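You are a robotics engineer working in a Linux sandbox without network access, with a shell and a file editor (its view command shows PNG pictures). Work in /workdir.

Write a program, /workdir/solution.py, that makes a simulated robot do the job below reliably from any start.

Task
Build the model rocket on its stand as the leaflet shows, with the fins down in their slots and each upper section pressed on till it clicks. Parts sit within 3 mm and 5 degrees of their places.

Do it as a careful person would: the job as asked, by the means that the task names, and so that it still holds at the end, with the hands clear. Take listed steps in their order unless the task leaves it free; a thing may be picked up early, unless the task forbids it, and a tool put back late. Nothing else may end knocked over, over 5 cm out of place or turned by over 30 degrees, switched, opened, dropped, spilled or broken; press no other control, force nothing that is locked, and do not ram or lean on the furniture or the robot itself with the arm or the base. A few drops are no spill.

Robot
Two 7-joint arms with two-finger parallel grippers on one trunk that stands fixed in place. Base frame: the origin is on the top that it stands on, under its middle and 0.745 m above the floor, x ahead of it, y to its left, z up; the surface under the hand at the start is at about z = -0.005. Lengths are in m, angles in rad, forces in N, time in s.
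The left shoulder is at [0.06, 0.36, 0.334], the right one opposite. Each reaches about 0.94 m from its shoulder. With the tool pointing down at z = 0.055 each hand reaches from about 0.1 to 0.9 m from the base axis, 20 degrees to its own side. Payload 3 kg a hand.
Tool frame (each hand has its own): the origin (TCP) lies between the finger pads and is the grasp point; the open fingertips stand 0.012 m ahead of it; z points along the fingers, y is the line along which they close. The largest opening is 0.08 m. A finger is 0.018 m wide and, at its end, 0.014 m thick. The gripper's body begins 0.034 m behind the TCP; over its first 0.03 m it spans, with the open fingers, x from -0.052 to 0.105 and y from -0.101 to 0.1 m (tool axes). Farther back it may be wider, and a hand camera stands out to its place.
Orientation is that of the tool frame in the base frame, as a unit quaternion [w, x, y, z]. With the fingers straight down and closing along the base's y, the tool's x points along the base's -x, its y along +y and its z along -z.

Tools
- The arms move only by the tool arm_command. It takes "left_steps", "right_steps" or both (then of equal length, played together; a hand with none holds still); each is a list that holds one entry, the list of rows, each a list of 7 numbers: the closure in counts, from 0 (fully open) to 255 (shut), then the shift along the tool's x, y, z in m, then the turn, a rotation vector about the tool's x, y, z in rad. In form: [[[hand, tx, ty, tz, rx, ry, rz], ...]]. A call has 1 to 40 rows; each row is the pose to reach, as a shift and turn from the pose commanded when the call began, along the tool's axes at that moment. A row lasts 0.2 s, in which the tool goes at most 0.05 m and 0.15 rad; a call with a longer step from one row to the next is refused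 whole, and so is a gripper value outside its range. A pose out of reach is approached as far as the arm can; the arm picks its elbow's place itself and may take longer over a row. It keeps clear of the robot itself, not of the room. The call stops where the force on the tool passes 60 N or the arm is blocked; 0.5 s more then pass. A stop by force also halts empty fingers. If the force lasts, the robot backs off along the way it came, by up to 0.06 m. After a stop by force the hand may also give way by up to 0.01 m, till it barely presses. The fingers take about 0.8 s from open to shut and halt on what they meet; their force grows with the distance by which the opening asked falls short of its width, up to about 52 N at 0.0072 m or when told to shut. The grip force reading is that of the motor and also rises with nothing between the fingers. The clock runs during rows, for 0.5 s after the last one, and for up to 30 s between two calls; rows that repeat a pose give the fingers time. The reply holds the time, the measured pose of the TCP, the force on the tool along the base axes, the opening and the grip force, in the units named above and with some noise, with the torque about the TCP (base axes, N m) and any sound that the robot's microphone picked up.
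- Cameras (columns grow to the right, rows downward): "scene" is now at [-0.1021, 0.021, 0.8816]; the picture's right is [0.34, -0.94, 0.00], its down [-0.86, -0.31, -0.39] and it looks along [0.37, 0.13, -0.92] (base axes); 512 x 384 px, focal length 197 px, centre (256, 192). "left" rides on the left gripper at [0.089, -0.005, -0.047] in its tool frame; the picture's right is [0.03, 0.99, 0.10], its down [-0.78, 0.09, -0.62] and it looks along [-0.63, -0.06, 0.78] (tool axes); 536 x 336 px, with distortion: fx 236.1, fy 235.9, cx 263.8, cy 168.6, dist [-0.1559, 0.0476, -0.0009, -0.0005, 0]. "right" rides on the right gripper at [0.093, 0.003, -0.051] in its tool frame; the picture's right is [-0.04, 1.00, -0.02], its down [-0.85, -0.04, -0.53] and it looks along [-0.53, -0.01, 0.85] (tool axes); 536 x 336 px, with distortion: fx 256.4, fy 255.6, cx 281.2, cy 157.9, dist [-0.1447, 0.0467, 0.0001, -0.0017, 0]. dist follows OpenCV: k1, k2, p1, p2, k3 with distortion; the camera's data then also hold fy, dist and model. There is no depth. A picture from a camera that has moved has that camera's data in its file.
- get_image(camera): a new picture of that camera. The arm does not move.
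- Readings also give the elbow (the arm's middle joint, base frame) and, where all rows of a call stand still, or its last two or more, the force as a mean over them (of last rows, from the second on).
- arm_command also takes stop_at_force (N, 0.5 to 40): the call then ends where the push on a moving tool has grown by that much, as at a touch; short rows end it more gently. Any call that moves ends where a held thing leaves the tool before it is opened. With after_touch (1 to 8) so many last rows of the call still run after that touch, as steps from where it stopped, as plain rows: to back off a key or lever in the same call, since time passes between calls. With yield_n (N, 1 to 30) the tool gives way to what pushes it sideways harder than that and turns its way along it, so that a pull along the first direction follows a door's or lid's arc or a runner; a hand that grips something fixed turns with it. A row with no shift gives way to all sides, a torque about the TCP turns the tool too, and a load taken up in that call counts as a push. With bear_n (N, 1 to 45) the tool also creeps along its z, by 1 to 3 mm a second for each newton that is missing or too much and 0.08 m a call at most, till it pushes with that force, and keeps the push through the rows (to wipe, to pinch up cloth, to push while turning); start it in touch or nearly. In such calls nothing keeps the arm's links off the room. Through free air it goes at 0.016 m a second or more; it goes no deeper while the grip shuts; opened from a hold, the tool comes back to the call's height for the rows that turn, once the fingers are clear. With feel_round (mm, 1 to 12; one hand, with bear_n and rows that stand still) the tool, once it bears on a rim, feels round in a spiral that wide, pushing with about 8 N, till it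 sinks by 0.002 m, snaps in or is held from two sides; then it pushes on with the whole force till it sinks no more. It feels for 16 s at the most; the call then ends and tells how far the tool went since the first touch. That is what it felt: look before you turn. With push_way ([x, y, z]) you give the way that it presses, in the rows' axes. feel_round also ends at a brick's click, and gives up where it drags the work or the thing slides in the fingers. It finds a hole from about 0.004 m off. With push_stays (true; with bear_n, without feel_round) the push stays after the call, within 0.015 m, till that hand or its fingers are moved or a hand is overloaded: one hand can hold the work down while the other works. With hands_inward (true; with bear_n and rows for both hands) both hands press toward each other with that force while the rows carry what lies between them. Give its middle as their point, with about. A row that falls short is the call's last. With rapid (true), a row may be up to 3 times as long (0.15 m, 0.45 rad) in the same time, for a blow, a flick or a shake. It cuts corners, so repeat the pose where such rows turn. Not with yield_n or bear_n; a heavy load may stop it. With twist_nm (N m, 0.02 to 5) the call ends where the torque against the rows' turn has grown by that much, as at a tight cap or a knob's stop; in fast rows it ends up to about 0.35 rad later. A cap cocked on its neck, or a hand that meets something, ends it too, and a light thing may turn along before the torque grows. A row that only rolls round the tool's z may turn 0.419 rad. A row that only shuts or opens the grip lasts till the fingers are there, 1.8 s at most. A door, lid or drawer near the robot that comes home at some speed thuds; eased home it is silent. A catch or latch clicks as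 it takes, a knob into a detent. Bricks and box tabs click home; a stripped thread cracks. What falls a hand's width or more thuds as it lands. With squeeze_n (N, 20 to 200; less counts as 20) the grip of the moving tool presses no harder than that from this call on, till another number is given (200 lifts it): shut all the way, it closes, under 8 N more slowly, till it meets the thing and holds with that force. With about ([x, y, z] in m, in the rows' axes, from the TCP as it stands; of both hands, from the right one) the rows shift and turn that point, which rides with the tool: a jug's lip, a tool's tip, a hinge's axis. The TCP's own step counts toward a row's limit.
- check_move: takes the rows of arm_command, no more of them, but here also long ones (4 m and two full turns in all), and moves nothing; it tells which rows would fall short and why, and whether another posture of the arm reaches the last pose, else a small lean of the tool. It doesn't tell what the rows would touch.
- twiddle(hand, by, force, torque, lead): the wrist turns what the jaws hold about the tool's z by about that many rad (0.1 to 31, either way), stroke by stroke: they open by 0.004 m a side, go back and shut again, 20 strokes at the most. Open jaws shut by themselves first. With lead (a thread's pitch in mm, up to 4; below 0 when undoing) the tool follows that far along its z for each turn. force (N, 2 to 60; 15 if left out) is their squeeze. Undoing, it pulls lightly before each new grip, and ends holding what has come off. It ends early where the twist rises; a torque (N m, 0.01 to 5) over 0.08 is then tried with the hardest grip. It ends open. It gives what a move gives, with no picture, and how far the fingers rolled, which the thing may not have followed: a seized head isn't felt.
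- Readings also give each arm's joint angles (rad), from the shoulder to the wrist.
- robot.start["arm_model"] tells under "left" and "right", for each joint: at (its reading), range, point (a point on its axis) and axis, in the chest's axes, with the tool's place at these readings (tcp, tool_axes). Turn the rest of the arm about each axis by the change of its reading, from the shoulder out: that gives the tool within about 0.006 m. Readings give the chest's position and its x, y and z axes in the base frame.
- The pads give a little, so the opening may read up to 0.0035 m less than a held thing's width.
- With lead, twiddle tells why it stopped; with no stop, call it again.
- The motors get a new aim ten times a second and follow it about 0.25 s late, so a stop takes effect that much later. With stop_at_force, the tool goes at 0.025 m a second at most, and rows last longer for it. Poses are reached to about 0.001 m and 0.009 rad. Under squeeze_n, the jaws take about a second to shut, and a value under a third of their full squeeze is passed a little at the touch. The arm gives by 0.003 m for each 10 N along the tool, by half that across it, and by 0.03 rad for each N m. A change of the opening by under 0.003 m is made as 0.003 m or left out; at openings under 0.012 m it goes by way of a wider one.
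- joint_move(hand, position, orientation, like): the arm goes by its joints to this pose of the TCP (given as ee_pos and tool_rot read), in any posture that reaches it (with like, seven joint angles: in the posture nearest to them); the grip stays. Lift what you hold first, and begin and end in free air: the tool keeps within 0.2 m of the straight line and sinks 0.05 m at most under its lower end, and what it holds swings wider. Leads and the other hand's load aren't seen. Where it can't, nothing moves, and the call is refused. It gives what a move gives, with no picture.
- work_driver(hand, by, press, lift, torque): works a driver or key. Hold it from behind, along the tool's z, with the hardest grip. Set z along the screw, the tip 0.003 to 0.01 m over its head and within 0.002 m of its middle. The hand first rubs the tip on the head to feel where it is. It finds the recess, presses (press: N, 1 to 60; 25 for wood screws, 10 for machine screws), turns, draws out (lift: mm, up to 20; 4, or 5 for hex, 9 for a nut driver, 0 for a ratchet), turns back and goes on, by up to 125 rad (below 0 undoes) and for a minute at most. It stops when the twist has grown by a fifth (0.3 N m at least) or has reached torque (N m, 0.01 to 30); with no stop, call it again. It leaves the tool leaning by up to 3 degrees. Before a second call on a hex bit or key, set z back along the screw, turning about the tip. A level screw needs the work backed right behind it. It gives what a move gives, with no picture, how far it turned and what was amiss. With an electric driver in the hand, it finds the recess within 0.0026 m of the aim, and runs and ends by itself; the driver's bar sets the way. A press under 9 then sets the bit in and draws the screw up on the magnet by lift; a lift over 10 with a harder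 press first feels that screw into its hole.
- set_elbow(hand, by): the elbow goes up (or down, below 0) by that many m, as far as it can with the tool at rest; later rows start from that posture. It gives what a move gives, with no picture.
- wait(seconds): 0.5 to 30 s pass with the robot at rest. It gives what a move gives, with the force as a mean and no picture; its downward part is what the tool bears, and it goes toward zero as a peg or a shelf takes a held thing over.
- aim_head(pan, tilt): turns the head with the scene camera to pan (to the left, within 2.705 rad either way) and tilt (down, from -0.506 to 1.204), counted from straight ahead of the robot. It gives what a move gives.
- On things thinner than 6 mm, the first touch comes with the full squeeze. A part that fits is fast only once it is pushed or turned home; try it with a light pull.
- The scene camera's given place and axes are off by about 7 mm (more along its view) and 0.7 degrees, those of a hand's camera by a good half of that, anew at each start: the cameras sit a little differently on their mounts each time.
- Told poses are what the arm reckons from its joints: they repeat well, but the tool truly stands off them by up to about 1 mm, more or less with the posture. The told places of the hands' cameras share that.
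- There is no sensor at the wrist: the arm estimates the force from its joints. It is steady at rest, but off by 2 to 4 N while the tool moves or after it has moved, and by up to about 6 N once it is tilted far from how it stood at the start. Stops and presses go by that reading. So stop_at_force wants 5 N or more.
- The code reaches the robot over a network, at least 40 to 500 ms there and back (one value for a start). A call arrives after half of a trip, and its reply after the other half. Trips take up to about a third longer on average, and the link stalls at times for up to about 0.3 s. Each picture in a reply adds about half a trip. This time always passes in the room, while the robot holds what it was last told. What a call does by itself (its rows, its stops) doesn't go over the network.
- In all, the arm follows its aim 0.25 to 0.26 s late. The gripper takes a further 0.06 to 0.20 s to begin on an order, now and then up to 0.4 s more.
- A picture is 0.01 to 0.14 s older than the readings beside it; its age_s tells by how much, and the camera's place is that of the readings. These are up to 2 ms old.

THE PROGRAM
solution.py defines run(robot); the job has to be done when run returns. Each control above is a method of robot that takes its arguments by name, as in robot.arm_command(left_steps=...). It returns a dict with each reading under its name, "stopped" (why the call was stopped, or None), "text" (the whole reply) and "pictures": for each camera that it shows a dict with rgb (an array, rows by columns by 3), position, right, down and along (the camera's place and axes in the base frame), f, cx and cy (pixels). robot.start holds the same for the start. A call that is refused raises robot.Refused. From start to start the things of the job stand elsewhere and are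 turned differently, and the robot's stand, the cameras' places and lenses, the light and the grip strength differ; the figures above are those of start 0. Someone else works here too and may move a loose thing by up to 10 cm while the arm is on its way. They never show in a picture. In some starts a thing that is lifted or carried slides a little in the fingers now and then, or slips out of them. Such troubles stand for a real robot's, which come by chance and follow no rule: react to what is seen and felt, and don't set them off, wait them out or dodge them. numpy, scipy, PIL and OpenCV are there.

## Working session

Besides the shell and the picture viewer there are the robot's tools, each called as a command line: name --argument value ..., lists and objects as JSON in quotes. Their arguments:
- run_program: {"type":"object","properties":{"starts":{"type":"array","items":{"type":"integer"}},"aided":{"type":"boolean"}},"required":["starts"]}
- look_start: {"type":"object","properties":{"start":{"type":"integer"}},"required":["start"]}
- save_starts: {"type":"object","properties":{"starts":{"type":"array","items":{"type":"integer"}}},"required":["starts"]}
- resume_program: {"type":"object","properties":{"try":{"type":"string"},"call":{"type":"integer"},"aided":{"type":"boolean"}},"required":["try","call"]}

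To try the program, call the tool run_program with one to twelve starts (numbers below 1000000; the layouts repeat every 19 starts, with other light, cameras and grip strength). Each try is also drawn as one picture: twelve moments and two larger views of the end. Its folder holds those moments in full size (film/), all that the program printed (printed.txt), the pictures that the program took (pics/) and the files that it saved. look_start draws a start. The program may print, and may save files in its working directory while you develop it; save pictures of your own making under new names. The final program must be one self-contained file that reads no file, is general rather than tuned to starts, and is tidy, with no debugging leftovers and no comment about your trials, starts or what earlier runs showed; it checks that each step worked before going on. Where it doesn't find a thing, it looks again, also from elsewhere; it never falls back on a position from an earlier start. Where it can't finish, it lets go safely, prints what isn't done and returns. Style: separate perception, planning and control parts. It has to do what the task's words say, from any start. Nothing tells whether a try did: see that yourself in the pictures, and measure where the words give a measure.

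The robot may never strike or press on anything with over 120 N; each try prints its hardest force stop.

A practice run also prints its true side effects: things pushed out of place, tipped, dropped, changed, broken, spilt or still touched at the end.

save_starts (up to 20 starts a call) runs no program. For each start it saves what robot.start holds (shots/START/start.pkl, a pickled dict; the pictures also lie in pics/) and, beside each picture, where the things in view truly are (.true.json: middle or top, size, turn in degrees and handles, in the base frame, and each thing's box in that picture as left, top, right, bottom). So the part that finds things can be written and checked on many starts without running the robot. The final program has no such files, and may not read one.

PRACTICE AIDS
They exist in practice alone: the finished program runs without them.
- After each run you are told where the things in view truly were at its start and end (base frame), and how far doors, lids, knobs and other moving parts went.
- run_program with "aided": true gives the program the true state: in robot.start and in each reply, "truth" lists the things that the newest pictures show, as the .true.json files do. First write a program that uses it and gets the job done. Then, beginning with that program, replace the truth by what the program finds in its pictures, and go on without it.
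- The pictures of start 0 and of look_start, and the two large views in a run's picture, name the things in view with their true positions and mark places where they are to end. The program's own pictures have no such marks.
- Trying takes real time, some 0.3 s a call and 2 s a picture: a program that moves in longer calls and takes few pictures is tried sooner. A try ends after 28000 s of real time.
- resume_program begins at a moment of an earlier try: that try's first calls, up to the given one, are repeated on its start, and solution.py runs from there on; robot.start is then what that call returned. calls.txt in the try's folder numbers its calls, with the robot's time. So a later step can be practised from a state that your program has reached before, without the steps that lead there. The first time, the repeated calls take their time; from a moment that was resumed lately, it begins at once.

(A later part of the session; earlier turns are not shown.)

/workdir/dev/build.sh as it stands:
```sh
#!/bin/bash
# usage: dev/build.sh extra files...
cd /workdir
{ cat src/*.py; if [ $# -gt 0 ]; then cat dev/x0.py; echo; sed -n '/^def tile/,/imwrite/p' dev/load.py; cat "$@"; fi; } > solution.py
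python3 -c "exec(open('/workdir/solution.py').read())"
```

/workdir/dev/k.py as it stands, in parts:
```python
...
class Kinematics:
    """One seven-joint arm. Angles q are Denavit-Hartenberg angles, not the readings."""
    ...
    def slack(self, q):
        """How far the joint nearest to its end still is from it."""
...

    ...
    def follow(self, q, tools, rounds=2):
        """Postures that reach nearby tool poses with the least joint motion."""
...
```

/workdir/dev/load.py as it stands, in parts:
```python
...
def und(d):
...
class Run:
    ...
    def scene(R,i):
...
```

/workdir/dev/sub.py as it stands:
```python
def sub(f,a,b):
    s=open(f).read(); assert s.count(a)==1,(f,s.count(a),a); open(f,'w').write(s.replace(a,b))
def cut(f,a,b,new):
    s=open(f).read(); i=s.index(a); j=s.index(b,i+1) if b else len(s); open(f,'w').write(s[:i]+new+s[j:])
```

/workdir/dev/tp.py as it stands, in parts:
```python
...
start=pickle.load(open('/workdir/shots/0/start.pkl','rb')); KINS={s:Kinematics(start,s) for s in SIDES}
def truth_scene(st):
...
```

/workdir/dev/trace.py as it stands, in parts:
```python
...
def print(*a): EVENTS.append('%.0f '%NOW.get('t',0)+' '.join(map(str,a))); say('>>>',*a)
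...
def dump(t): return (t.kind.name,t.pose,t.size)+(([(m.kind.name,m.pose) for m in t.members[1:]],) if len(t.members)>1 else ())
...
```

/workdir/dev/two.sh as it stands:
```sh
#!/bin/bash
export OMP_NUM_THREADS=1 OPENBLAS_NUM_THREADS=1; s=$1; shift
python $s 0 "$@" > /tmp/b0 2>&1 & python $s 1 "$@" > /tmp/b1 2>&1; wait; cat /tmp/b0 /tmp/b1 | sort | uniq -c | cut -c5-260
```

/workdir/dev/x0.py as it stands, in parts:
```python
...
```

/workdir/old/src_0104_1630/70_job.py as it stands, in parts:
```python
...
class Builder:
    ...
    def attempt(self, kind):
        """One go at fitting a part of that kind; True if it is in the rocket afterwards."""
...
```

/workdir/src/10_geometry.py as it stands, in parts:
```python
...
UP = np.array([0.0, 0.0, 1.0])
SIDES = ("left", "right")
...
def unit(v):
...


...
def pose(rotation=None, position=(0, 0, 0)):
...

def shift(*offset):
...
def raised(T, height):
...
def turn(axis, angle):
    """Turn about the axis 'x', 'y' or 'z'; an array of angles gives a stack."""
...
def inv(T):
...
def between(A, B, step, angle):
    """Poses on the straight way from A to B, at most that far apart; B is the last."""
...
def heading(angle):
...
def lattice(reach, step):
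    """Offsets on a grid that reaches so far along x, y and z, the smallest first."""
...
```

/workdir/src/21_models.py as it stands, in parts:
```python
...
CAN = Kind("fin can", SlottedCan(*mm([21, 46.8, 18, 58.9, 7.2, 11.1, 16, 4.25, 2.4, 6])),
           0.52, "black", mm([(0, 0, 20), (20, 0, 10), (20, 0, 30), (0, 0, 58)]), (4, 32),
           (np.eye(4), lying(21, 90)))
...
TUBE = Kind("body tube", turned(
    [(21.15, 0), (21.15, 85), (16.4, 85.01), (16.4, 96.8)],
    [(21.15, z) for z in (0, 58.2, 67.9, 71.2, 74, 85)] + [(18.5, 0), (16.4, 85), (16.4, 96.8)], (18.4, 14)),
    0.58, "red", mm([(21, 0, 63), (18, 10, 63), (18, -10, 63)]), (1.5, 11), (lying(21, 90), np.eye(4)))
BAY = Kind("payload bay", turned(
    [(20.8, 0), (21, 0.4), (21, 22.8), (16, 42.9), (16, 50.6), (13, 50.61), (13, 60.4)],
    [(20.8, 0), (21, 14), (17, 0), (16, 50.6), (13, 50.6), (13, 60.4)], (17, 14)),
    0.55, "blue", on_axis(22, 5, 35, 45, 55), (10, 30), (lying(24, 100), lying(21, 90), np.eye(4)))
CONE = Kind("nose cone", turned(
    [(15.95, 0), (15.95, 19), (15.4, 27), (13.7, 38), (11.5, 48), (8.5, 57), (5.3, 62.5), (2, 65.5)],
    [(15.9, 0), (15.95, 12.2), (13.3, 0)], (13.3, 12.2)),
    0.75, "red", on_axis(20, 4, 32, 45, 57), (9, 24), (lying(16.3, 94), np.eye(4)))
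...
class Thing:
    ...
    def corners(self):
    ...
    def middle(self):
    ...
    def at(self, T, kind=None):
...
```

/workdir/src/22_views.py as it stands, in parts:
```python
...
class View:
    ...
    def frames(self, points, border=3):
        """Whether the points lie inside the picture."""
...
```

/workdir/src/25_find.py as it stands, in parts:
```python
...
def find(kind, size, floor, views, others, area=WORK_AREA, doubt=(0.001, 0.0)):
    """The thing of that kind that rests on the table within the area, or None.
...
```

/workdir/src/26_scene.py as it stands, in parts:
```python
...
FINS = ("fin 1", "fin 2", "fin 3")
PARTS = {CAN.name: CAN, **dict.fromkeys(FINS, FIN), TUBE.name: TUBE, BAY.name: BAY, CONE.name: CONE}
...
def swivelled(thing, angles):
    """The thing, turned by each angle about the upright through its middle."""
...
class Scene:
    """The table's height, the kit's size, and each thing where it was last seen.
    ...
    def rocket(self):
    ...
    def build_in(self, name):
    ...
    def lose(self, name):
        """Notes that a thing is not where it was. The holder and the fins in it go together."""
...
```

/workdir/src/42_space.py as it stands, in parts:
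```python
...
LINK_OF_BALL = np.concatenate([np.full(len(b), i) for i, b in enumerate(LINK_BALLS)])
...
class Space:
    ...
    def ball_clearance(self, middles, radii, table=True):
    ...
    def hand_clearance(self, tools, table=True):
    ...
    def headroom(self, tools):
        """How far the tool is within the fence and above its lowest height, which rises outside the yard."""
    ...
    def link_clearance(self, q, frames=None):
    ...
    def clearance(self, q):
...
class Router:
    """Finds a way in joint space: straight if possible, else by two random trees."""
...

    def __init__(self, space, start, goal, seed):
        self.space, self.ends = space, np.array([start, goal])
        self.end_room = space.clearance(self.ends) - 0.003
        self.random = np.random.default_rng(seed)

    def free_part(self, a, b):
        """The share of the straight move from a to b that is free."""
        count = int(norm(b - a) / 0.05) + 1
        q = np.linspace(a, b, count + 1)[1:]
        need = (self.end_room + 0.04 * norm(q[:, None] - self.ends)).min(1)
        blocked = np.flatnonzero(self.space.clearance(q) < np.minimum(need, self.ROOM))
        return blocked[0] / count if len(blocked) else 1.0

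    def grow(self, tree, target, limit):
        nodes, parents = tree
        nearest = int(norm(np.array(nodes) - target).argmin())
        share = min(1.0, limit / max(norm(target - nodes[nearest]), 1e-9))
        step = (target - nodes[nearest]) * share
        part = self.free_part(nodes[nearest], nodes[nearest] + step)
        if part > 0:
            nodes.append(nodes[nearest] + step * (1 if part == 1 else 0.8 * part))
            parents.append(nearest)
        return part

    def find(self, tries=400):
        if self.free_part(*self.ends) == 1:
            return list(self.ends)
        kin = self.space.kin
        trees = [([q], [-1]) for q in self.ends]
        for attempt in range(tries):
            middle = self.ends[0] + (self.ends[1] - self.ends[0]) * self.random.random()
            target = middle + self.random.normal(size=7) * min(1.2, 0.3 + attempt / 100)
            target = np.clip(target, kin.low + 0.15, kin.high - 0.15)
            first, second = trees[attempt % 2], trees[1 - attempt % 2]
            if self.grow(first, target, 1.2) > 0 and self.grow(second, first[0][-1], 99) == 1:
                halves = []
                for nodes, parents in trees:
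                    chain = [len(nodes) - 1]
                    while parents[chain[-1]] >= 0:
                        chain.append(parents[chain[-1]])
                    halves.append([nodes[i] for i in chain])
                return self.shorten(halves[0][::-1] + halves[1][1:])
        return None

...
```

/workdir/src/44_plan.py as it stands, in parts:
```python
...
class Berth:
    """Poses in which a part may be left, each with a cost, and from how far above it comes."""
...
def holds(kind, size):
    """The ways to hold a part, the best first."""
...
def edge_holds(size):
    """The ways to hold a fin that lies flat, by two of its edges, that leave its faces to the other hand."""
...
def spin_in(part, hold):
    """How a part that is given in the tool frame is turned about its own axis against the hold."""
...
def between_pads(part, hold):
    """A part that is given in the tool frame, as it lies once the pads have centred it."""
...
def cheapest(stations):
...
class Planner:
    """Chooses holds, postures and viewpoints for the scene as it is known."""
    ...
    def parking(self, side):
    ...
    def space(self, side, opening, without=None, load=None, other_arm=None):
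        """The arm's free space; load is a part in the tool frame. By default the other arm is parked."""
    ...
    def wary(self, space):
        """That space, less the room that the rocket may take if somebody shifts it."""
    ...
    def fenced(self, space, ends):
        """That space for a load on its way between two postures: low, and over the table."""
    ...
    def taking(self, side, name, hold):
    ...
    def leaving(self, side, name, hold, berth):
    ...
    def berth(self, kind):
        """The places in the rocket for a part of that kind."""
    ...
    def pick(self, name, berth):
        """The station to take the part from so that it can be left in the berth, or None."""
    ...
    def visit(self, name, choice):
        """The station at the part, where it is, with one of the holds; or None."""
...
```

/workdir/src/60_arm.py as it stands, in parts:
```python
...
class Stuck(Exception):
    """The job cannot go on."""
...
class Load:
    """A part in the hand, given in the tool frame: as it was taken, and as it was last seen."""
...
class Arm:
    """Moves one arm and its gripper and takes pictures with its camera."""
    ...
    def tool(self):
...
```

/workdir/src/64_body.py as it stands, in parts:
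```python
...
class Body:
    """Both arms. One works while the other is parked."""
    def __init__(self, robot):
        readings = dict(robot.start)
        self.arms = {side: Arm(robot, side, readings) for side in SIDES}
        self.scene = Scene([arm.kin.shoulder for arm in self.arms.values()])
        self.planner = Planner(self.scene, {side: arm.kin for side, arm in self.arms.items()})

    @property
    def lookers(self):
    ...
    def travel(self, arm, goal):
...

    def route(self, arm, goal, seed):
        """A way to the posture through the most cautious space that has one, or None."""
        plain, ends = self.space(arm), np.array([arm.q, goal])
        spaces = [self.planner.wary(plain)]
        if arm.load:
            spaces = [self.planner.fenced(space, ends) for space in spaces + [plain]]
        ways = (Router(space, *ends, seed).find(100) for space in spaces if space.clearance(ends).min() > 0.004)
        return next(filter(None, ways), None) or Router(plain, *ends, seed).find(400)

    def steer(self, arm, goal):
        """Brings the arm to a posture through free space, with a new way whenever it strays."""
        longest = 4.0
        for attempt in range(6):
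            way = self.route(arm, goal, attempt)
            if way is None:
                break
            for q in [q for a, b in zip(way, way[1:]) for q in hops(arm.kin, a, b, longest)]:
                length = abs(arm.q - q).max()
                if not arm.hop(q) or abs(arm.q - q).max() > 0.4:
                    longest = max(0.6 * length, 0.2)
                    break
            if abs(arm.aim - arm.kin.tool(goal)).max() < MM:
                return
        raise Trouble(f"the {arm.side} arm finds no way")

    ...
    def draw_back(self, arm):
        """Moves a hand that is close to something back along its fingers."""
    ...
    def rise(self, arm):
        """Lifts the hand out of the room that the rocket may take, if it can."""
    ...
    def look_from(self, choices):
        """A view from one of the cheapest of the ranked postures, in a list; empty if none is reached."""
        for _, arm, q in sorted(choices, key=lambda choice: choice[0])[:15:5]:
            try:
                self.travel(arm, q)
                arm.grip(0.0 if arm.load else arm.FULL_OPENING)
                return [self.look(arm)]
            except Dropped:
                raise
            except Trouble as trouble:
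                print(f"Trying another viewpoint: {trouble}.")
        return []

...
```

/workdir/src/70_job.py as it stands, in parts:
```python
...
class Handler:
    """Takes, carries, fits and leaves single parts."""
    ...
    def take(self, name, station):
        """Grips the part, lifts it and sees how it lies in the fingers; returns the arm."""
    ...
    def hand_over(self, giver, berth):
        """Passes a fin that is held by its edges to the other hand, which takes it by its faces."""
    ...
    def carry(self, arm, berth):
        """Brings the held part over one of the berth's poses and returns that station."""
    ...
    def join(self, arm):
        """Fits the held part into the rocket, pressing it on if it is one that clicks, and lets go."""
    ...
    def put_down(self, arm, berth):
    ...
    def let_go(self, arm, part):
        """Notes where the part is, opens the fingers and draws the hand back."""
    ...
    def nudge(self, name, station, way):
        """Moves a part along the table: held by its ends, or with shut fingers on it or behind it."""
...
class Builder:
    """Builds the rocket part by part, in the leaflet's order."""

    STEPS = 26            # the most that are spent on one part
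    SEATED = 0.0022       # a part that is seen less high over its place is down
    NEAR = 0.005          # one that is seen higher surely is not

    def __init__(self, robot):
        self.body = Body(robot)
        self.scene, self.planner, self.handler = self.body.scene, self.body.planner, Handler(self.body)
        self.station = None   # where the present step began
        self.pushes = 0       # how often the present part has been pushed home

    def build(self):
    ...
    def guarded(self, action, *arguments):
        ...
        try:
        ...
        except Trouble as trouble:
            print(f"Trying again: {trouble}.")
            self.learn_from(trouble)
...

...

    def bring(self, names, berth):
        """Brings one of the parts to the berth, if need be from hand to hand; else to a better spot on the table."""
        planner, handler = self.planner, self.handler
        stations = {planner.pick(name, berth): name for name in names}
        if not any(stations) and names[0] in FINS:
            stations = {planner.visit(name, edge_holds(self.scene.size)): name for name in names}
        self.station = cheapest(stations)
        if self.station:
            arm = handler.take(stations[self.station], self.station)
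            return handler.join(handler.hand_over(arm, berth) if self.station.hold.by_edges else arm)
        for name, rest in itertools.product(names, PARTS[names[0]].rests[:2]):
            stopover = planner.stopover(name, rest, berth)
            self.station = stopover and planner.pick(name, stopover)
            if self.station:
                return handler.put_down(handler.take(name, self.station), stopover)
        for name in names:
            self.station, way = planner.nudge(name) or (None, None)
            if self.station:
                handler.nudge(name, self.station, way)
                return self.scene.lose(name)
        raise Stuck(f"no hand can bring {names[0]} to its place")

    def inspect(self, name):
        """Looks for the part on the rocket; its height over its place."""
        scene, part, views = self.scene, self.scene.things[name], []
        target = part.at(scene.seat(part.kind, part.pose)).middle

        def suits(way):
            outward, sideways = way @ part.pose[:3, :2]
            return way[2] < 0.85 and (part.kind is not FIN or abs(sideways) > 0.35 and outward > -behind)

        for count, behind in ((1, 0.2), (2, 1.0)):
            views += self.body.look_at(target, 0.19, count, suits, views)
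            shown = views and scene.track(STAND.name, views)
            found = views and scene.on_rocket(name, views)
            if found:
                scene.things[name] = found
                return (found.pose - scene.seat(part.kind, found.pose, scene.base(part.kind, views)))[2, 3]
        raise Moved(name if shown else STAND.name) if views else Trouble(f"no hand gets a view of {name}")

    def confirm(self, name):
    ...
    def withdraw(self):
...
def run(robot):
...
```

```bash
cd /workdir && export OMP_NUM_THREADS=1 OPENBLAS_NUM_THREADS=1 && head -20 dev/tq.py; cat > /tmp/a.py <<'E'
exec(open('/workdir/dev/load.py').read())
np.set_printoptions(precision=3,suppress=True,linewidth=200)
R=Run('029_start47'); i=len(R.log)-1; S=R.scene(i); S.things['body tube']=und(R.log[i]['after']); S.build_in('body tube')
st=pickle.load(open('shots/0/start.pkl','rb')); K={s:Kinematics(st,s) for s in SIDES}
P=Planner(S,K)
H=R.d['hops']
for h in H[-6:]: print(h[0],h[1],h[2],h[5],h[6])
print({n:t.middle for n,t in S.things.items()})
s=P.pick('payload bay',P.berth(BAY)); print(s.side,s.cost,s.back,K['right'].tool(s.back),s.tool)
sp=P.space('right',s.hold.opening); print(sp.clearance(s.back[None]),sp.link_clearance(s.back[None]),P.wary(sp).clearance(s.back[None]))
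for hold in holds(BAY,S.size):
    a,b=P.taking('left','payload bay',hold)[0].min(),P.leaving('left','payload bay',hold,P.berth(BAY))[0].min()
    if np.isfinite(a+b): print('left',hold.cost,a,b)
E
python3 /tmp/a.py
```

```text
# can each clicking part be pushed from the top, in each layout?
__name__='x'; exec(open('/workdir/dev/tp.py').read())
for st in range(19)[int(sys.argv[1])::2]:
    S=truth_scene(st); out=[]
    for n,k in PARTS.items():
        S.things[n]=S.things[n].at(S.seats(k)[0])
        if JOINTS[k].clicks:
            s=Planner(S,KINS).visit(n,pushing_holds(S.things[n])); out.append('%s %s %3.0f cost %.1f'%('GRIP' if s.hold.width else 'top',s.side[0],np.degrees(np.arctan2(-s.hold.pose[0,2],-s.hold.pose[2,2])),s.cost+12) if s else 'NONE')
        S.build_in(n)
    print('%2d'%st,S.rocket.middle[:2].round(2),' | '.join(out))
right [-0.073  0.735  1.222 -2.302  0.372  2.323 -0.999] [-0.205  0.898  1.314 -2.346  0.394  2.314 -1.175] 387.4 [ 1.477 -0.251  0.021 -1.902  0.005  1.65  -0.785]
right [-0.206  0.897  1.314 -2.349  0.396  2.316 -1.177] [-0.36   0.999  1.306 -2.352  0.431  2.302 -1.313] 388.5 [ 1.477 -0.251  0.021 -1.902  0.005  1.65  -0.785]
right [-0.347  1.089  1.112 -2.215  0.288  2.182 -1.379] [ 0.021  0.439  1.208 -2.138 -0.202  2.089 -1.567] 416.6 [ 1.475 -0.251  0.021 -1.902  0.005  1.651 -0.785]
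right [ 0.012  0.445  1.215 -2.138 -0.209  2.09  -1.562] [-0.482 -0.12   0.777 -2.034 -0.176  2.043 -0.561] 453.9 [ 1.475 -0.251  0.021 -1.902  0.005  1.651 -0.785]
right [-0.403 -0.112  0.703 -2.033 -0.188  2.044 -0.55 ] [-0.991 -0.185  0.389 -1.967 -0.088  1.847  0.11 ] 456.3 [ 1.475 -0.251  0.021 -1.902  0.005  1.651 -0.785]
right [-0.997 -0.182  0.396 -1.962 -0.086  1.84   0.108] [-1.5  -0.25  0.   -1.9   0.    1.65  0.78] 458.8 [ 1.475 -0.251  0.023 -1.902  0.005  1.651 -0.785]
{'fin holder': array([ 0.336, -0.165, -0.   ]), 'stand': array([0.197, 0.111, 0.076]), 'nose cone': array([ 0.283, -0.043,  0.005]), 'payload bay': array([0.237, 0.251, 0.01 ])}
right 2.385011706258689 [ 1.236  0.605  0.056 -1.854  0.051  2.401  1.607] [[-0.908 -0.411 -0.079  0.228]
 [-0.409  0.912 -0.036  0.247]
 [ 0.087  0.    -0.996  0.09 ]
 [ 0.     0.     0.     1.   ]] [[-0.908 -0.411 -0.079  0.222]
 [-0.409  0.912 -0.036  0.245]
 [ 0.087  0.    -0.996  0.015]
 [ 0.     0.     0.     1.   ]]
[0.007] [0.007] [-0.034]
```

```bash
cd /workdir && export OMP_NUM_THREADS=1 OPENBLAS_NUM_THREADS=1 && cat >> /tmp/a.py <<'E'
q0=H[-3][1]; kin=K['right']
for g in (s.back,):
    r=Router(sp,q0,g,0); print(r.end_room)
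    q=np.linspace(g,q0,40); fr=kin.frames(q); print(sp.link_clearance(q)); print(sp.hand_clearance(fr[:,7])); print(sp.headroom(fr[:,7]))
    for seed in range(3):
        t=time.time(); print(Router(sp,q0,g,seed).find(400) is not None,time.time()-t)
    rng=np.random.default_rng(0); d=unit(rng.normal(size=(500,7)))
    for L in (.05,.1,.2,.4): print(L,np.percentile(sp.clearance(g+d*L),[50,90,99,100]))
fr=kin.frames(s.back[None]); mid=np.concatenate([carry(fr[:, i], b) for i, b in enumerate(sp.links)], 1)[0]
print([(LINK_OF_BALL[j],round(float(sp.ball_clearance(mid[j][None,None],sp.link_radii[j:j+1]+.015)[0]),3)) for j in range(len(mid))])
E
python3 /tmp/a.py | tail -18
```

```text
 [ 0.087  0.    -0.996  0.015]
 [ 0.     0.     0.     1.   ]]
[0.007] [0.007] [-0.034]
[0.037 0.004]
[ 0.007  0.008  0.006  0.005  0.004  0.003  0.002  0.001 -0.001 -0.003 -0.002  0.     0.002  0.004  0.001 -0.002 -0.005 -0.008 -0.011 -0.013 -0.015 -0.016 -0.017 -0.018 -0.018 -0.017 -0.016 -0.009
 -0.002  0.006  0.013  0.021  0.026  0.03   0.034  0.039  0.04   0.04   0.04   0.04 ]
[ 0.014  0.01   0.007  0.006  0.005  0.006  0.007  0.002 -0.003 -0.005 -0.005 -0.003  0.     0.005  0.011  0.017  0.014  0.01   0.007  0.005  0.002  0.004  0.005  0.007  0.008  0.005  0.003  0.005
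  0.008  0.012  0.017  0.021  0.025  0.028  0.033  0.037  0.04   0.04   0.04   0.04 ]
[0.29  0.29  0.29  0.291 0.292 0.293 0.295 0.297 0.299 0.301 0.303 0.306 0.309 0.312 0.315 0.318 0.322 0.326 0.329 0.333 0.337 0.341 0.346 0.35  0.354 0.358 0.363 0.367 0.371 0.376 0.38  0.384 0.389
 0.393 0.397 0.401 0.405 0.409 0.413 0.417]
False 1.162217140197754
False 1.2870268821716309
False 1.2439405918121338
0.05 [-0.001  0.008  0.011  0.013]
0.1 [-0.012  0.004  0.011  0.014]
0.2 [-0.024 -0.002  0.009  0.013]
0.4 [-0.037  0.009  0.04   0.04 ]
[(np.int64(0), -0.095), (np.int64(0), -0.132), (np.int64(0), -0.147), (np.int64(0), -0.162), (np.int64(0), -0.177), (np.int64(1), -0.132), (np.int64(1), -0.095), (np.int64(1), -0.082), (np.int64(1), -0.032), (np.int64(1), 0.022), (np.int64(2), 0.04), (np.int64(2), 0.04), (np.int64(2), 0.04), (np.int64(2), 0.04), (np.int64(3), 0.04), (np.int64(3), 0.04), (np.int64(3), 0.04), (np.int64(3), 0.04), (np.int64(4), 0.04), (np.int64(4), 0.04), (np.int64(4), 0.04), (np.int64(4), 0.04), (np.int64(4), 0.04), (np.int64(4), 0.03), (np.int64(4), 0.013), (np.int64(5), 0.04), (np.int64(5), 0.007), (np.int64(5), 0.01), (np.int64(6), 0.017), (np.int64(6), 0.024), (np.int64(6), 0.04)]
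```

```bash
cd /workdir && export OMP_NUM_THREADS=1 OPENBLAS_NUM_THREADS=1 && cat src/10_geometry.py && python3 - <<'E'
import sys; sys.path.insert(0,'dev')
from sub import sub,cut
sub('src/42_space.py','''        trees = [([q], [-1]) for q in self.ends]
''','''        trees = [self.stem(q, room) for q, room in zip(self.ends, self.end_room)]
''')
sub('src/42_space.py','''    def grow(self, tree, target, limit):
''','''    def stem(self, q, room):
        """A tree that leads straight up from the posture, as far as that gets no tighter: the way out of a nook."""
        tool = self.space.kin.tool(q)
        nodes = [q, *self.space.run(q, between(tool, raised(tool, 0.24), 0.015, 1), min(room, self.ROOM), 0.1)[3::4]]
        return nodes, list(range(-1, len(nodes) - 1))

    def grow(self, tree, target, limit):
''')
s=open('src/70_job.py').read()
a=s.index('    def bring(self, names, berth):'); b=s.index('    def inspect(self, name):')
s=s[:a]+'''    def bring(self, names, berth):
        """Brings one of the parts to the berth; where that cannot be done or keeps failing, to a better spot first."""
        means = collections.deque((self.fit_one, self.move_one, self.nudge_one))
        means.rotate(-(len(self.planner.failures) // self.PATIENCE))
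        if not any(attempt(names, berth) for attempt in means):
            raise Stuck(f"no hand can bring {names[0]} to its place")

    def fit_one(self, names, berth):
        """Fits one of the parts, if need be passing it from hand to hand; False if no hand can."""
        planner, handler = self.planner, self.handler
        stations = {planner.pick(name, berth): name for name in names}
        if not any(stations) and names[0] in FINS:
            stations = {planner.visit(name, edge_holds(self.scene.size)): name for name in names}
        self.station = cheapest(stations)
        if self.station:
            arm = handler.take(stations[self.station], self.station)
            handler.join(handler.hand_over(arm, berth) if self.station.hold.by_edges else arm)
        return self.station is not None

    def move_one(self, names, berth):
        """Sets one of the parts down where a hand can take it on to the berth; False if there is no such spot."""
        for name, rest in itertools.product(names, PARTS[names[0]].rests[:2]):
            stopover = self.planner.stopover(name, rest, berth)
            self.station = stopover and self.planner.pick(name, stopover)
            if self.station:
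                self.handler.put_down(self.handler.take(name, self.station), stopover)
                self.planner.failures.clear()
                return True
        return False

    def nudge_one(self, names, _):
        """Tows or pushes one of the parts toward the open; False if no hand can."""
        for name in names:
            self.station, way = self.planner.nudge(name) or (None, None)
            if self.station:
                self.handler.nudge(name, self.station, way)
                self.scene.lose(name)
                self.planner.failures.clear()
                return True
        return False

'''+s[b:]
s=s.replace('''    STEPS = 26            # the most that are spent on one part
''','''    STEPS = 30            # the most that are spent on one part
    PATIENCE = 4          # after so many failures, other means are tried first
''')
open('src/70_job.py','w').write(s)
E
python3 /tmp/a.py | tail -8 | head -3; grep -n "collections\." src/*.py
```

```text
# ======================================================================================
# Geometry helpers. A pose is a 4 x 4 matrix; most helpers also take stacks of poses.
# ======================================================================================

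UP = np.array([0.0, 0.0, 1.0])
SIDES = ("left", "right")
THIRD = 2 * np.pi / 3


def other(side):
    return "right" if side == "left" else "left"


def unit(v):
    v = np.asarray(v, float)
    return v / np.maximum(np.linalg.norm(v, axis=-1, keepdims=True), 1e-12)


def norm(v):
    return np.linalg.norm(v, axis=-1)


def wrap(angle, period=2 * np.pi):
    return (angle + period / 2) % period - period / 2


def pose(rotation=None, position=(0, 0, 0)):
    T = np.eye(4)
    if rotation is not None:
        T[:3, :3] = rotation
    T[:3, 3] = position
    return T


def shift(*offset):
    return pose(None, offset[0] if len(offset) == 1 else offset)


def raised(T, height):
    return shift(0, 0, height) @ T


def resized(T, size):
    return pose(T[:3, :3], T[:3, 3] * size)


def turn(axis, angle):
    """Turn about the axis 'x', 'y' or 'z'; an array of angles gives a stack."""
    angle = np.asarray(angle, float)
    i, j = {"x": (1, 2), "y": (2, 0), "z": (0, 1)}[axis]
    T = np.zeros(angle.shape + (4, 4))
    T[...] = np.eye(4)
    T[..., i, i] = T[..., j, j] = np.cos(angle)
    T[..., j, i] = np.sin(angle)
    T[..., i, j] = -T[..., j, i]
    return T


def inv(T):
    out = np.zeros_like(T)
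    out[..., :3, :3] = np.swapaxes(T[..., :3, :3], -1, -2)
    out[..., :3, 3] = -(out[..., :3, :3] @ T[..., :3, 3:])[..., 0]
    out[..., 3, 3] = 1
    return out


def apply(T, points):
    return np.asarray(points, float) @ T[:3, :3].T + T[:3, 3]


def from_step(step):
    """Pose of a shift (first three numbers) and a rotation vector (last three)."""
    return pose(cv2.Rodrigues(np.asarray(step[3:6], float))[0], step[:3])


def to_step(T):
    return np.r_[T[:3, 3], Rotation.from_matrix(T[:3, :3]).as_rotvec()]


def between(A, B, step, angle):
    """Poses on the straight way from A to B, at most that far apart; B is the last."""
    way = to_step(inv(A) @ B)
    count = max(1, int(np.ceil(max(norm(way[:3]) / step, norm(way[3:]) / angle))))
    return [A @ from_step(way * (i + 1) / count) for i in range(count)]


def frame(z, x_hint, position=(0, 0, 0)):
    """Pose with that z axis whose x axis lies nearest to the hint."""
    z = unit(z)
    y = np.cross(z, x_hint)
    y = unit(y if norm(y) > 1e-6 else np.cross(z, np.roll(x_hint, 1)))
    return pose(np.stack([np.cross(y, z), y, z], 1), position)


def aligned(T, like):
    """The pose T, turned about its own z axis to match the other one best."""
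    return frame(T[:3, 2], like[:3, 0], T[:3, 3])


def heading(angle):
    return np.array([np.cos(angle), np.sin(angle), 0.0])


def bearing(v):
    return np.arctan2(v[1], v[0])


def angle_between(a, b):
    return np.arccos(np.clip(np.sum(unit(a) * unit(b), -1), -1, 1))


def lattice(reach, step):
    """Offsets on a grid that reaches so far along x, y and z, the smallest first."""
    axes = [np.arange(-round(r / step), round(r / step) + 1) * step for r in reach]
    offsets = np.stack(np.meshgrid(*axes, indexing="ij"), -1).reshape(-1, 3)
    return offsets[np.argsort(norm(offsets), kind="stable")]


False 1.3599464893341064
False 1.2716972827911377
True 1.0789449214935303
src/70_job.py:367:        means = collections.deque((self.fit_one, self.move_one, self.nudge_one))
```

```bash
cd /workdir && export OMP_NUM_THREADS=1 OPENBLAS_NUM_THREADS=1 && cat >> /tmp/a.py <<'E'
print('STEM'); tool=kin.tool(s.back); tools=between(tool, raised(tool, 0.24), 0.015, 1)
Q=np.array(list(itertools.accumulate(tools, kin.follow, initial=s.back))[1:]); print(sp.clearance(Q),kin.slack(Q))
Q=sp.run(s.back,tools,0.004,.1); print(len(Q))
E
python3 /tmp/a.py | sed -n '/STEM/,$p'
```

```text
STEM
[ 0.007  0.007  0.005  0.006  0.007  0.003 -0.006 -0.015 -0.022 -0.027 -0.03  -0.03  -0.032 -0.033 -0.031 -0.027 -0.019] [1.15  1.176 1.179 1.181 1.184 1.189 1.196 1.204 1.214 1.226 1.239 1.24  1.238 1.237 1.235 1.234 1.232]
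5
```

```bash
cd /workdir && export OMP_NUM_THREADS=1 OPENBLAS_NUM_THREADS=1 && python3 - <<'E'
import sys; sys.path.insert(0,'dev')
from sub import sub,cut
s=open('src/42_space.py').read()
a=s.index('    def stem(self'); b=s.index('    def grow(self')
s=s[:a]+'''    def stems(self, q, room):
        """A tree of straight rising ways from the posture, as far as they get no tighter: they lead out of a nook."""
        tool, nodes, parents = self.space.kin.tool(q), [q], [-1]
        for way in unit(lattice([1, 1, 0], 1) + UP) * 0.24:
            stem = self.space.run(q, between(tool, shift(way) @ tool, 0.015, 1), min(room, self.ROOM), 0.1)[3::4]
            parents += [0, *range(len(nodes), len(nodes) + len(stem))][:len(stem)]
            nodes += list(stem)
        return nodes, parents

'''+s[b:]
s=s.replace('self.stem(q, room)','self.stems(q, room)')
open('src/42_space.py','w').write(s)
E
cat >> /tmp/a.py <<'E'
for seed in range(6):
    t=time.time(); w=Router(sp,q0,s.back,seed).find(400); print(time.time()-t, w and (kin.tool(np.array(w))[:,:3,3].round(2).tolist(), min(sp.clearance(np.linspace(a,b,30)).min() for a,b in zip(w,w[1:]))))
E
python3 /tmp/a.py | tail -6; cat dev/tp.py
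```

```text
0.22168421745300293 ([[0.23, 0.13, 0.22], [0.24, 0.18, 0.22], [0.25, 0.2, 0.25], [0.24, 0.19, 0.19], [0.23, 0.2, 0.13], [0.23, 0.25, 0.09]], np.float64(0.005134385490087268))
0.19738459587097168 ([[0.23, 0.13, 0.22], [0.18, 0.16, 0.23], [0.22, 0.15, 0.2], [0.23, 0.2, 0.13], [0.23, 0.25, 0.09]], np.float64(0.005134385490087268))
0.21732187271118164 ([[0.23, 0.13, 0.22], [0.3, 0.04, 0.14], [0.29, 0.14, 0.19], [0.23, 0.2, 0.13], [0.23, 0.25, 0.09]], np.float64(0.005134385490087268))
0.154388427734375 ([[0.23, 0.13, 0.22], [0.31, 0.02, 0.16], [0.26, 0.06, 0.23], [0.23, 0.2, 0.13], [0.23, 0.25, 0.09]], np.float64(0.005134385490087268))
0.24274516105651855 ([[0.23, 0.13, 0.22], [0.21, 0.21, 0.22], [0.54, 0.17, 0.66], [0.23, 0.16, 0.18], [0.23, 0.2, 0.13], [0.23, 0.25, 0.09]], np.float64(0.005134385490087268))
0.20956206321716309 ([[0.23, 0.13, 0.22], [0.37, 0.03, 0.2], [0.28, 0.14, 0.16], [0.23, 0.2, 0.13], [0.23, 0.25, 0.09]], np.float64(0.005134385490087268))
exec(open('/workdir/dev/load.py').read())
import json
KIND={'rocket stand':STAND,'fin can':CAN,'body tube':TUBE,'payload bay':BAY,'nose cone':CONE,'fin holder':HOLDER,'leaflet':LEAFLET}
start=pickle.load(open('/workdir/shots/0/start.pkl','rb')); KINS={s:Kinematics(start,s) for s in SIDES}
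def truth_scene(st):
    L=[]
    for f in glob.glob(f'/workdir/shots/{st}/pics/*.true.json'):
        d=json.load(open(f)); L+=d if isinstance(d,list) else d.get('things',d)
    for f in glob.glob(f'/workdir/runs/00[79]_start{st}/data.pkl'):
        for e in pickle.load(open(f,'rb'))[:10]: L+=e['truth']
    if st==12: L.append(dict(name='fin holder',centre=[.25,-.2,0],size=[.14,.034,.017],yaw=-100,tilt=0))
    T={(t['name'],tuple(t['centre'])):t for t in L}.values()
    s=[t for t in T if t['name']=='rocket stand'][0]; S=Scene([k.shoulder for k in KINS.values()]); S.floor=s['foot_top_z'][0]; S.size=s['size'][0]/.12
    for t in T:
        if t['name'] not in KIND:
            if t['name']!='rocket fin':
                a,b,c=np.array(t['size'])/2; S.clutter.append(Thing(Kind('clutter',Blocks([box((-a,a),(-b,b),(-c,c))],1,[])),shift(t['centre'])@turn('z',np.radians(t['yaw']))))
            continue
        k=KIND[t['name']]; z={HOLDER:t['size'][0]/.14,LEAFLET:t['size'][0]/.42}.get(k,S.size)
        th=at_rest(k,k.rests[0],z); th=th.at(shift(0,0,S.floor)@turn('z',np.radians(t['yaw']-30*(k is CAN)))@th.pose); th=th.at(shift((t['centre']-th.middle)*[1,1,0])@th.pose)
        if k is LEAFLET: S.leaflets.append(th)
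        else: S.things[k.name]=th
    for n,i in zip(FINS,(-1,0,1)): S.things[n]=Thing(FIN,slot_in_holder(S.things[HOLDER.name],i,S.size),S.size)
    return S
def dry(S):
    P=Planner(S,KINS); out=[]
    for kind in PARTS.values():
        t=time.time()
        for _ in range(3):
            st=kind is FIN and P.can_turn()
            if not st: break
            out.append('TURN %s %.0f'%(st[0].side[0],np.degrees(st[1]))); S.things['stand']=S.rocket.at(S.rocket.pose@turn('z',st[1]))
        b=P.berth(kind); c={P.pick(n,b):n for n in S.loose(kind)}; p=cheapest(c); n=c[p]; part=S.things[n]
        if not p:
            r=next(filter(None,(P.stopover(n,rest,b) for rest in kind.rests[:2])),None)
            if r:
                p=P.pick(n,r); out.append('RELAY %s %.1f %s'%(p.side,p.hold.cost,r.poses[0,:2,3].round(2))); part=S.things[n]=part.at(r.poses[0]); p=P.pick(n,b)
        if p:
            h=Hold(inv(part.pose)@p.part@p.hold.pose,p.hold.width,p.hold.opening); q=P.place(p.side,n,h,b); S.things[n]=part.at(q.part)
            push=P.visit(n,pushing_holds(S.things[n]))
            out.append('%s %s h%.1f c%.1f%s %.0fs'%(n[-3:],p.side[0],p.hold.cost,p.cost,'' if push else ' nopush',time.time()-t))
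        else: out.append(n[-3:]+' NONE %.0fs'%(time.time()-t)); S.things[n]=part.at(b.poses[0])
        S.build_in(n)
    return out
if __name__=='__main__':
    for st in range(int(sys.argv[1]),19,2): print(st,' | '.join(dry(truth_scene(st))),flush=True)
```

```bash
cd /workdir && export OMP_NUM_THREADS=1 OPENBLAS_NUM_THREADS=1 && cat > dev/tr.py <<'E'
# the whole Builder on a kinematic mock, on shuffled layouts
__name__='x'; exec(open('/workdir/dev/tp.py').read())
LOG=[]; _p=print
def print(*a): LOG.append(str(a[0]).replace('Trying again: ','!').replace('Trying another viewpoint: ','v!'))
class MockArm:
    FULL_OPENING=.08; GIVE=.33e-3
    def __init__(a,side,q): a.side,a.kin,a.q,a.load,a.clicks,a.opening,a.width=side,KINS[side],q,None,0,.08,.08; a.mount=MOUNT[side]
    tool=aim=property(lambda a:a.kin.tool(a.q)); held=Arm.held
    def grip(a,o): a.opening=o; a.width=a.load.hold.width if a.load else o
    def hop(a,q): a.q=q; N[0]+=1; return True
    def path(a,goals):
        q=a.q
        for A,B in zip((a.aim,*goals),goals):
            for T in between(A,B,.015,.1): q=a.kin.follow(q,T)
        return q
    def move(a,*g,**k): a.q=a.path(g); return True
    def play(a,g,**k): return a.move(*g)
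    def reaches(a,*g): return a.kin.slack(a.path(g))>0
MOUNT={s:Arm(type('R',(),dict(start=start)),s,dict(start)).mount for s in SIDES}
def reach(h,name,s):
    arm=h.arms[s.side]; arm.grip(s.hold.opening); h.body.travel(arm,s.back); arm.move(s.tool); return arm
def close_on(h,arm,name,hold,part):
    arm.width=hold.width; part=between_pads(part.at(inv(arm.tool)@part.pose),hold); return Load(name,hold,part,part)
def join(h,arm):
    h.body.rise(arm); s=h.carry(arm,h.planner.berth(PARTS[arm.load.name])); arm.move(s.tool); arm.clicks+=1; h.let_go(arm,arm.held)
def put_down(h,arm,berth):
    s=h.carry(arm,Berth(berth.poses@spin_in(arm.load.seen,arm.load.hold),berth.costs)); LOG.append('put '+arm.load.name[-4:]+arm.side[0]); arm.move(raised(s.tool,-.003)); h.let_go(arm,arm.held)
def nudge(h,name,s,way):
    arm=reach(h,name,s); arm.move(shift(way)@arm.aim); t=h.scene.things[name]; h.scene.things[name]=t.at(shift(way)@t.pose); h.body.draw_back(arm); LOG.append('nudge '+name)
def turn_can(h,s,angle):
    arm=reach(h,'',s); ax=shift(h.scene.rocket.pose[:3,3]); arm.play(ax@turn('z',np.linspace(0,angle,20))@inv(ax)@arm.aim); h.scene.things['stand']=h.scene.rocket.at(h.scene.rocket.pose@turn('z',angle)); h.body.draw_back(arm); LOG.append('turn')
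Handler.reach,Handler.close_on,Handler.join,Handler.put_down,Handler.nudge,Handler.turn_can=reach,close_on,join,put_down,nudge,turn_can
Body.look=lambda b,arm: type('V',(),dict(eye=(arm.tool@arm.mount)[:3,3]))
Scene.lose=lambda s,n:None; Scene.track=lambda *a:True; Scene.on_rocket=lambda s,n,v:s.things[n]
_base=Scene.base; Scene.base=lambda s,k,v=():_base(s,k)
Body.explore=lambda b:None
def shuffled(seed):
    rng=np.random.default_rng(seed); S=truth_scene(seed%19); P=Planner(S,KINS); names=[k.name for k in (CAN,TUBE,BAY,CONE)]; orig=dict(S.things)
    for _ in range(500):
        S.things=dict(orig); spots=[orig[n].middle for n in rng.permutation(names)]
        for n,p in zip(names,spots):
            t=swivelled(orig[n],[rng.uniform(0,6.28)])[0]; S.things[n]=t.at(shift((p-t.middle+rng.uniform(-.02,.02,3))*[1,1,0])@t.pose)
        n=rng.choice(names+['stand']*3+['fin holder']); d=heading(rng.uniform(0,6.28))*rng.uniform(0,.08)
        for m in [n]+list(FINS)*(n=='fin holder'): S.things[m]=S.things[m].at(shift(d)@S.things[m].pose)
        if all(P.space('left',0,n).ball_clearance(S.things[n].corners[None],np.zeros(len(S.things[n].corners)),False)[0]>.015 for n in names+['stand']): return S
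for seed in range(int(sys.argv[2])+int(sys.argv[1]),int(sys.argv[3]),2):
    S=shuffled(seed)
    if not S: continue
    LOG.clear(); N=[0]; t=time.time()
    B=Builder.__new__(Builder); b=B.body=Body.__new__(Body); b.scene=B.scene=S; b.planner=B.planner=Planner(S,KINS); b.arms={s:MockArm(s,b.planner.parking(s)) for s in SIDES}; B.handler=Handler(b)
    try: B.build(); B.withdraw(); r='ok'
    except (Stuck,Trouble) as e: r='STUCK '+str(e)
    _p('%3d'%seed,r,S.rocket.middle[:2].round(2),'%.0fs hops %d'%(time.time()-t,N[0]),[k+'*%d'%len(list(g)) for k,g in itertools.groupby(LOG)],flush=True)
E
time dev/two.sh dev/tr.py 0 38
```

```text
  1   0 ok [0.18 0.1 ] 7s hops 53 []
  1   1 ok [0.3  0.56] 7s hops 38 []
  1   2 ok [0.24 0.21] 10s hops 73 ['turn*1']
  1   3 ok [0.17 0.11] 7s hops 61 []
  1   4 ok [ 0.13 -0.09] 6s hops 63 []
  1   5 ok [ 0.14 -0.13] 4s hops 44 []
  1   6 ok [0.28 0.05] 7s hops 69 []
  1   7 ok [0.16 0.13] 7s hops 61 []
  1   8 ok [ 0.15 -0.05] 6s hops 46 []
  1   9 ok [0.2  0.11] 7s hops 72 []
  1  10 ok [ 0.15 -0.15] 7s hops 62 []
  1  11 ok [ 0.05 -0.16] 12s hops 70 []
  1  12 ok [ 0.28 -0.  ] 7s hops 52 []
  1  13 ok [ 0.14 -0.17] 7s hops 70 []
  1  14 ok [0.2  0.04] 9s hops 65 ['put in 1r*1']
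  1  15 ok [ 0.05 -0.14] 10s hops 65 []
  1  16 ok [ 0.22 -0.05] 26s hops 66 ['nudge body tube*1']
  1  17 ok [ 0.18 -0.02] 6s hops 48 []
  1  18 ok [ 0.38 -0.09] 5s hops 56 []
  1  19 ok [0.24 0.08] 34s hops 54 ['nudge body tube*1', 'put tuber*1']
  1  20 ok [0.29 0.56] 7s hops 45 []
  1  21 ok [0.24 0.23] 15s hops 73 ['put in 1l*1']
  1  22 ok [0.17 0.11] 8s hops 61 []
  1  23 ok [ 0.18 -0.06] 7s hops 64 []
  1  24 ok [ 0.15 -0.12] 5s hops 45 []
  1  25 ok [0.28 0.05] 28s hops 61 ['nudge body tube*1']
  1  26 ok [0.16 0.13] 8s hops 77 []
  1  27 ok [ 0.15 -0.05] 24s hops 63 ['nudge body tube*1']
  1  28 STUCK no hand can bring nose cone to its place [0.2  0.11] 31s hops 47 []
  1  29 ok [ 0.15 -0.15] 10s hops 72 []
  1  30 ok [ 0.09 -0.12] 7s hops 50 []
  1  31 ok [ 0.28 -0.  ] 6s hops 49 []
  1  32 ok [ 0.14 -0.17] 21s hops 58 ['nudge payload bay*1']
  1  33 ok [0.17 0.03] 13s hops 77 ['nudge fin 1*1', 'turn*1']
  1  34 ok [ 0.12 -0.12] 6s hops 57 []
  1  35 ok [ 0.22 -0.05] 6s hops 55 []
  1  36 ok [ 0.25 -0.03] 8s hops 53 ['turn*1']
  1  37 ok [ 0.38 -0.08] 5s hops 57 []
real	3m35.026s
user	6m40.949s
sys	0m3.688s
```

```bash
cd /workdir && export OMP_NUM_THREADS=1 OPENBLAS_NUM_THREADS=1 && timeout 570 dev/two.sh dev/tr.py 38 126 | grep -v "\[\]$\|\['turn\*1'\]$" ; grep -h STUCK /tmp/b0 /tmp/b1; cat /tmp/b0 /tmp/b1 | wc -l
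```

```text
 89 STUCK the body tube could not be fitted [ 0.15 -0.17] 40s hops 42 ['!the right arm finds no way.*30']
58
```

```bash
cd /workdir && pkill -f dev/tr.py; cat /tmp/b0 /tmp/b1 | sort -n | grep -v "\[\]$\|\['turn\*1'\]$"; cat /tmp/b0 /tmp/b1 | sort -n | awk '{printf $1" "}'
```

```text
 38 ok [0.24 0.08] 27s hops 50 ['nudge body tube*1']
 39 ok [0.25 0.54] 12s hops 51 ['!fin 1 cannot be brought there as it is held.*1', 'put in 1l*2', 'turn*1']
 40 ok [0.23 0.29] 18s hops 90 ['put in 1l*1', 'put  bayr*1']
 44 ok [0.28 0.05] 27s hops 72 ['!the right arm finds no way.*4', 'put tubel*1']
 46 ok [ 0.12 -0.06] 23s hops 65 ['turn*1', 'nudge body tube*1']
 52 ok [0.2  0.03] 11s hops 57 ['nudge fin 1*1']
 55 ok [ 0.3  -0.08] 26s hops 56 ['nudge body tube*1']
 65 ok [ 0.15 -0.06] 23s hops 52 ['nudge body tube*1']
 71 ok [0.2  0.04] 12s hops 55 ['put in 1r*1']
 89 STUCK the body tube could not be fitted [ 0.15 -0.17] 40s hops 42 ['!the right arm finds no way.*30']
 97 ok [0.24 0.28] 12s hops 75 ['put in 1l*1']
38 39 40 41 42 43 44 45 46 47 48 49 50 51 52 53 54 55 56 57 58 59 60 61 62 63 64 65 67 69 71 73 75 77 79 81 83 85 87 89 91 93 95 97 99 101 103 105 107 109 111 113 115 117 119 121 123 125 
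```

```bash
cd /workdir && export OMP_NUM_THREADS=1 OPENBLAS_NUM_THREADS=1 && sed -e 's/^def print(\*a): LOG/def print(*a): _p(round(time.time()-t),*a,flush=True); LOG/' dev/tr.py > /tmp/tr2.py && sed -i '1i import faulthandler; faulthandler.dump_traceback_later(100,exit=True)' /tmp/tr2.py && sed -i "s/LOG.append('nudge '+name)/print('nudge',name,t.middle.round(2),way.round(2),s.side)/; s/LOG.append('put '+arm.load.name\[-4:\]+arm.side\[0\])/print('put',arm.load.name,arm.side,s.part[:3,3].round(2))/" /tmp/tr2.py && (python3 /tmp/tr2.py 0 66 67 > /tmp/c0 2>&1 & python3 /tmp/tr2.py 1 88 90 > /tmp/c1 2>&1; wait; cat /tmp/c0; uniq -c -f1 /tmp/c1)
```

```text
20 nudge body tube [ 0.08 -0.06  0.01] [ 0.01 -0.08  0.  ] right
44 Trying again: the left arm finds no way.
66 Trying again: the left arm finds no way.
88 Trying again: the left arm finds no way.
Timeout (0:01:40)!
Thread 0x00007f0e742c5780 (most recent call first):
  File "/workdir/src/10_geometry.py", line 20 in norm
  File "/workdir/src/42_space.py", line 180 in link_clearance
  File "/workdir/src/44_plan.py", line 266 in stations
  File "/workdir/src/44_plan.py", line 277 in leaving
  File "/workdir/src/44_plan.py", line 418 in stopover
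  File "/workdir/src/70_job.py", line 387 in move_one
  File "/workdir/src/70_job.py", line 369 in <genexpr>
  File "/workdir/src/70_job.py", line 369 in bring
  File "/workdir/src/70_job.py", line 362 in step
  File "/workdir/src/70_job.py", line 331 in guarded
  File "/workdir/src/70_job.py", line 324 in <genexpr>
  File "/workdir/src/70_job.py", line 324 in build
  File "/tmp/tr2.py", line 52 in <module>
     30 8 Trying again: the right arm finds no way.
      1  89 STUCK the body tube could not be fitted [ 0.15 -0.17] 42s hops 42 ['!the right arm finds no way.*30']
```

```bash
cd /workdir && export OMP_NUM_THREADS=1 OPENBLAS_NUM_THREADS=1 && sed 's/^for seed in/Builder.STEPS=3\nfor seed in/' dev/tr.py > /tmp/tr3.py && cat >> /tmp/tr3.py <<'E'
np.set_printoptions(precision=3,suppress=True,linewidth=200)
a=b.arms['right']; sp=b.space(a); _p(S.built,S.placed,a.load and a.load.name,a.q,a.kin.slack(a.q),'\n',a.tool,sp.link_clearance(a.q[None]),sp.hand_clearance(a.tool[None]),sp.headroom(a.tool[None]))
_p({n:t.middle for n,t in S.things.items()})
r=Router(sp,a.q,b.planner.parking('right'),0); n,p=r.stems(a.q,r.end_room[0]); _p(p,sp.clearance(np.array(n)))
pickle.dump((a.q,),open('/tmp/q.pkl','wb'))
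E
python3 /tmp/tr3.py 1 88 90
```

```text
 89 STUCK the body tube could not be fitted [ 0.15 -0.17] 12s hops 42 ['!the right arm finds no way.*3']
['fin can', 'fin 2', 'fin 1', 'fin 3'] None body tube [-0.261 -0.972  2.048 -2.161  0.362  2.293 -0.116] 0.755865928013292 
 [[ 0.601 -0.533  0.595  0.041]
 [-0.576 -0.806 -0.14   0.149]
 [ 0.554 -0.259 -0.791  0.084]
 [ 0.     0.     0.     1.   ]] [0.] [0.007] [0.052]
{'stand': array([ 0.155, -0.172,  0.043]), 'payload bay': array([0.217, 0.122, 0.016]), 'nose cone': array([ 0.375, -0.029,  0.011]), 'fin holder': array([ 0.281, -0.118,  0.006])}
[-1, 0, 1, 2, 3, 0, 0] [ 0.     0.     0.001  0.004  0.003  0.011 -0.002]
```

```bash
cd /workdir && export OMP_NUM_THREADS=1 OPENBLAS_NUM_THREADS=1 && python3 - <<'E'
import sys; sys.path.insert(0,'dev')
from sub import sub,cut
sub('src/42_space.py','''    def __init__(self, space, start, goal, seed):
        self.space, self.ends = space, np.array([start, goal])
        self.end_room = space.clearance(self.ends) - 0.003
        self.random = np.random.default_rng(seed)
''','''    def __init__(self, space, ends, random, room=ROOM):
        self.space, self.ends, self.random, self.room = space, ends, random, room
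        self.end_room = np.minimum(space.clearance(ends) - 0.003, room)
''')
sub('src/42_space.py','np.minimum(need, self.ROOM)','np.minimum(need, self.room)')
sub('src/42_space.py','min(room, self.ROOM), 0.1)','room, 0.1)')
sub('src/42_space.py','def find(self, tries=400)','def find(self, tries)')
s=open('src/64_body.py').read()
a=s.index('    def route(self'); b=s.index('            if way is None:')
s=s[:a]+'''    def route(self, arm, goal):
        """A way to the posture through the most cautious space that has one, or None."""
        plain, ends = self.space(arm), np.array([arm.q, goal])
        spaces = [self.planner.wary(plain)]
        if arm.load:
            spaces = [self.planner.fenced(space, ends) for space in spaces + [plain]]
        searches = [(space, Router.ROOM, 100) for space in spaces if space.clearance(ends).min() > 0.004]
        searches += [(plain, Router.ROOM, 400), (plain, 0.008, 1200)]
        ways = (Router(space, ends, self.random, room).find(tries) for space, room, tries in searches)
        return next(filter(None, ways), None)

    def steer(self, arm, goal):
        """Brings the arm to a posture through free space, with a new way whenever it strays."""
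        longest = 4.0
        for _ in range(6):
            way = self.route(arm, goal)
'''+s[b:]
s=s.replace('''        self.planner = Planner(self.scene, {side: arm.kin for side, arm in self.arms.items()})
''','''        self.planner = Planner(self.scene, {side: arm.kin for side, arm in self.arms.items()})
        self.random = np.random.default_rng(0)
''')
open('src/64_body.py','w').write(s)
sub('dev/tr.py','B.handler=Handler(b)','B.handler=Handler(b); b.random=np.random.default_rng(0)')
E
(timeout 400 python3 dev/tr.py 1 88 90; timeout 100 python3 dev/tr.py 0 44 45) & timeout 400 python3 dev/tr.py 0 66 67; wait
```

```text
 89 ok [ 0.15 -0.17] 14s hops 61 []
 44 ok [0.28 0.05] 32s hops 78 ['!the right arm finds no way.*2', 'put tuber*1']
 66 STUCK no hand can bring nose cone to its place [0.2  0.11] 130s hops 60 ['nudge body tube*1', '!the left arm finds no way.*2', 'nudge nose cone*1']
```

```bash
cd /workdir && dev/build.sh dev/trace.py
```

```text
(no output)
```

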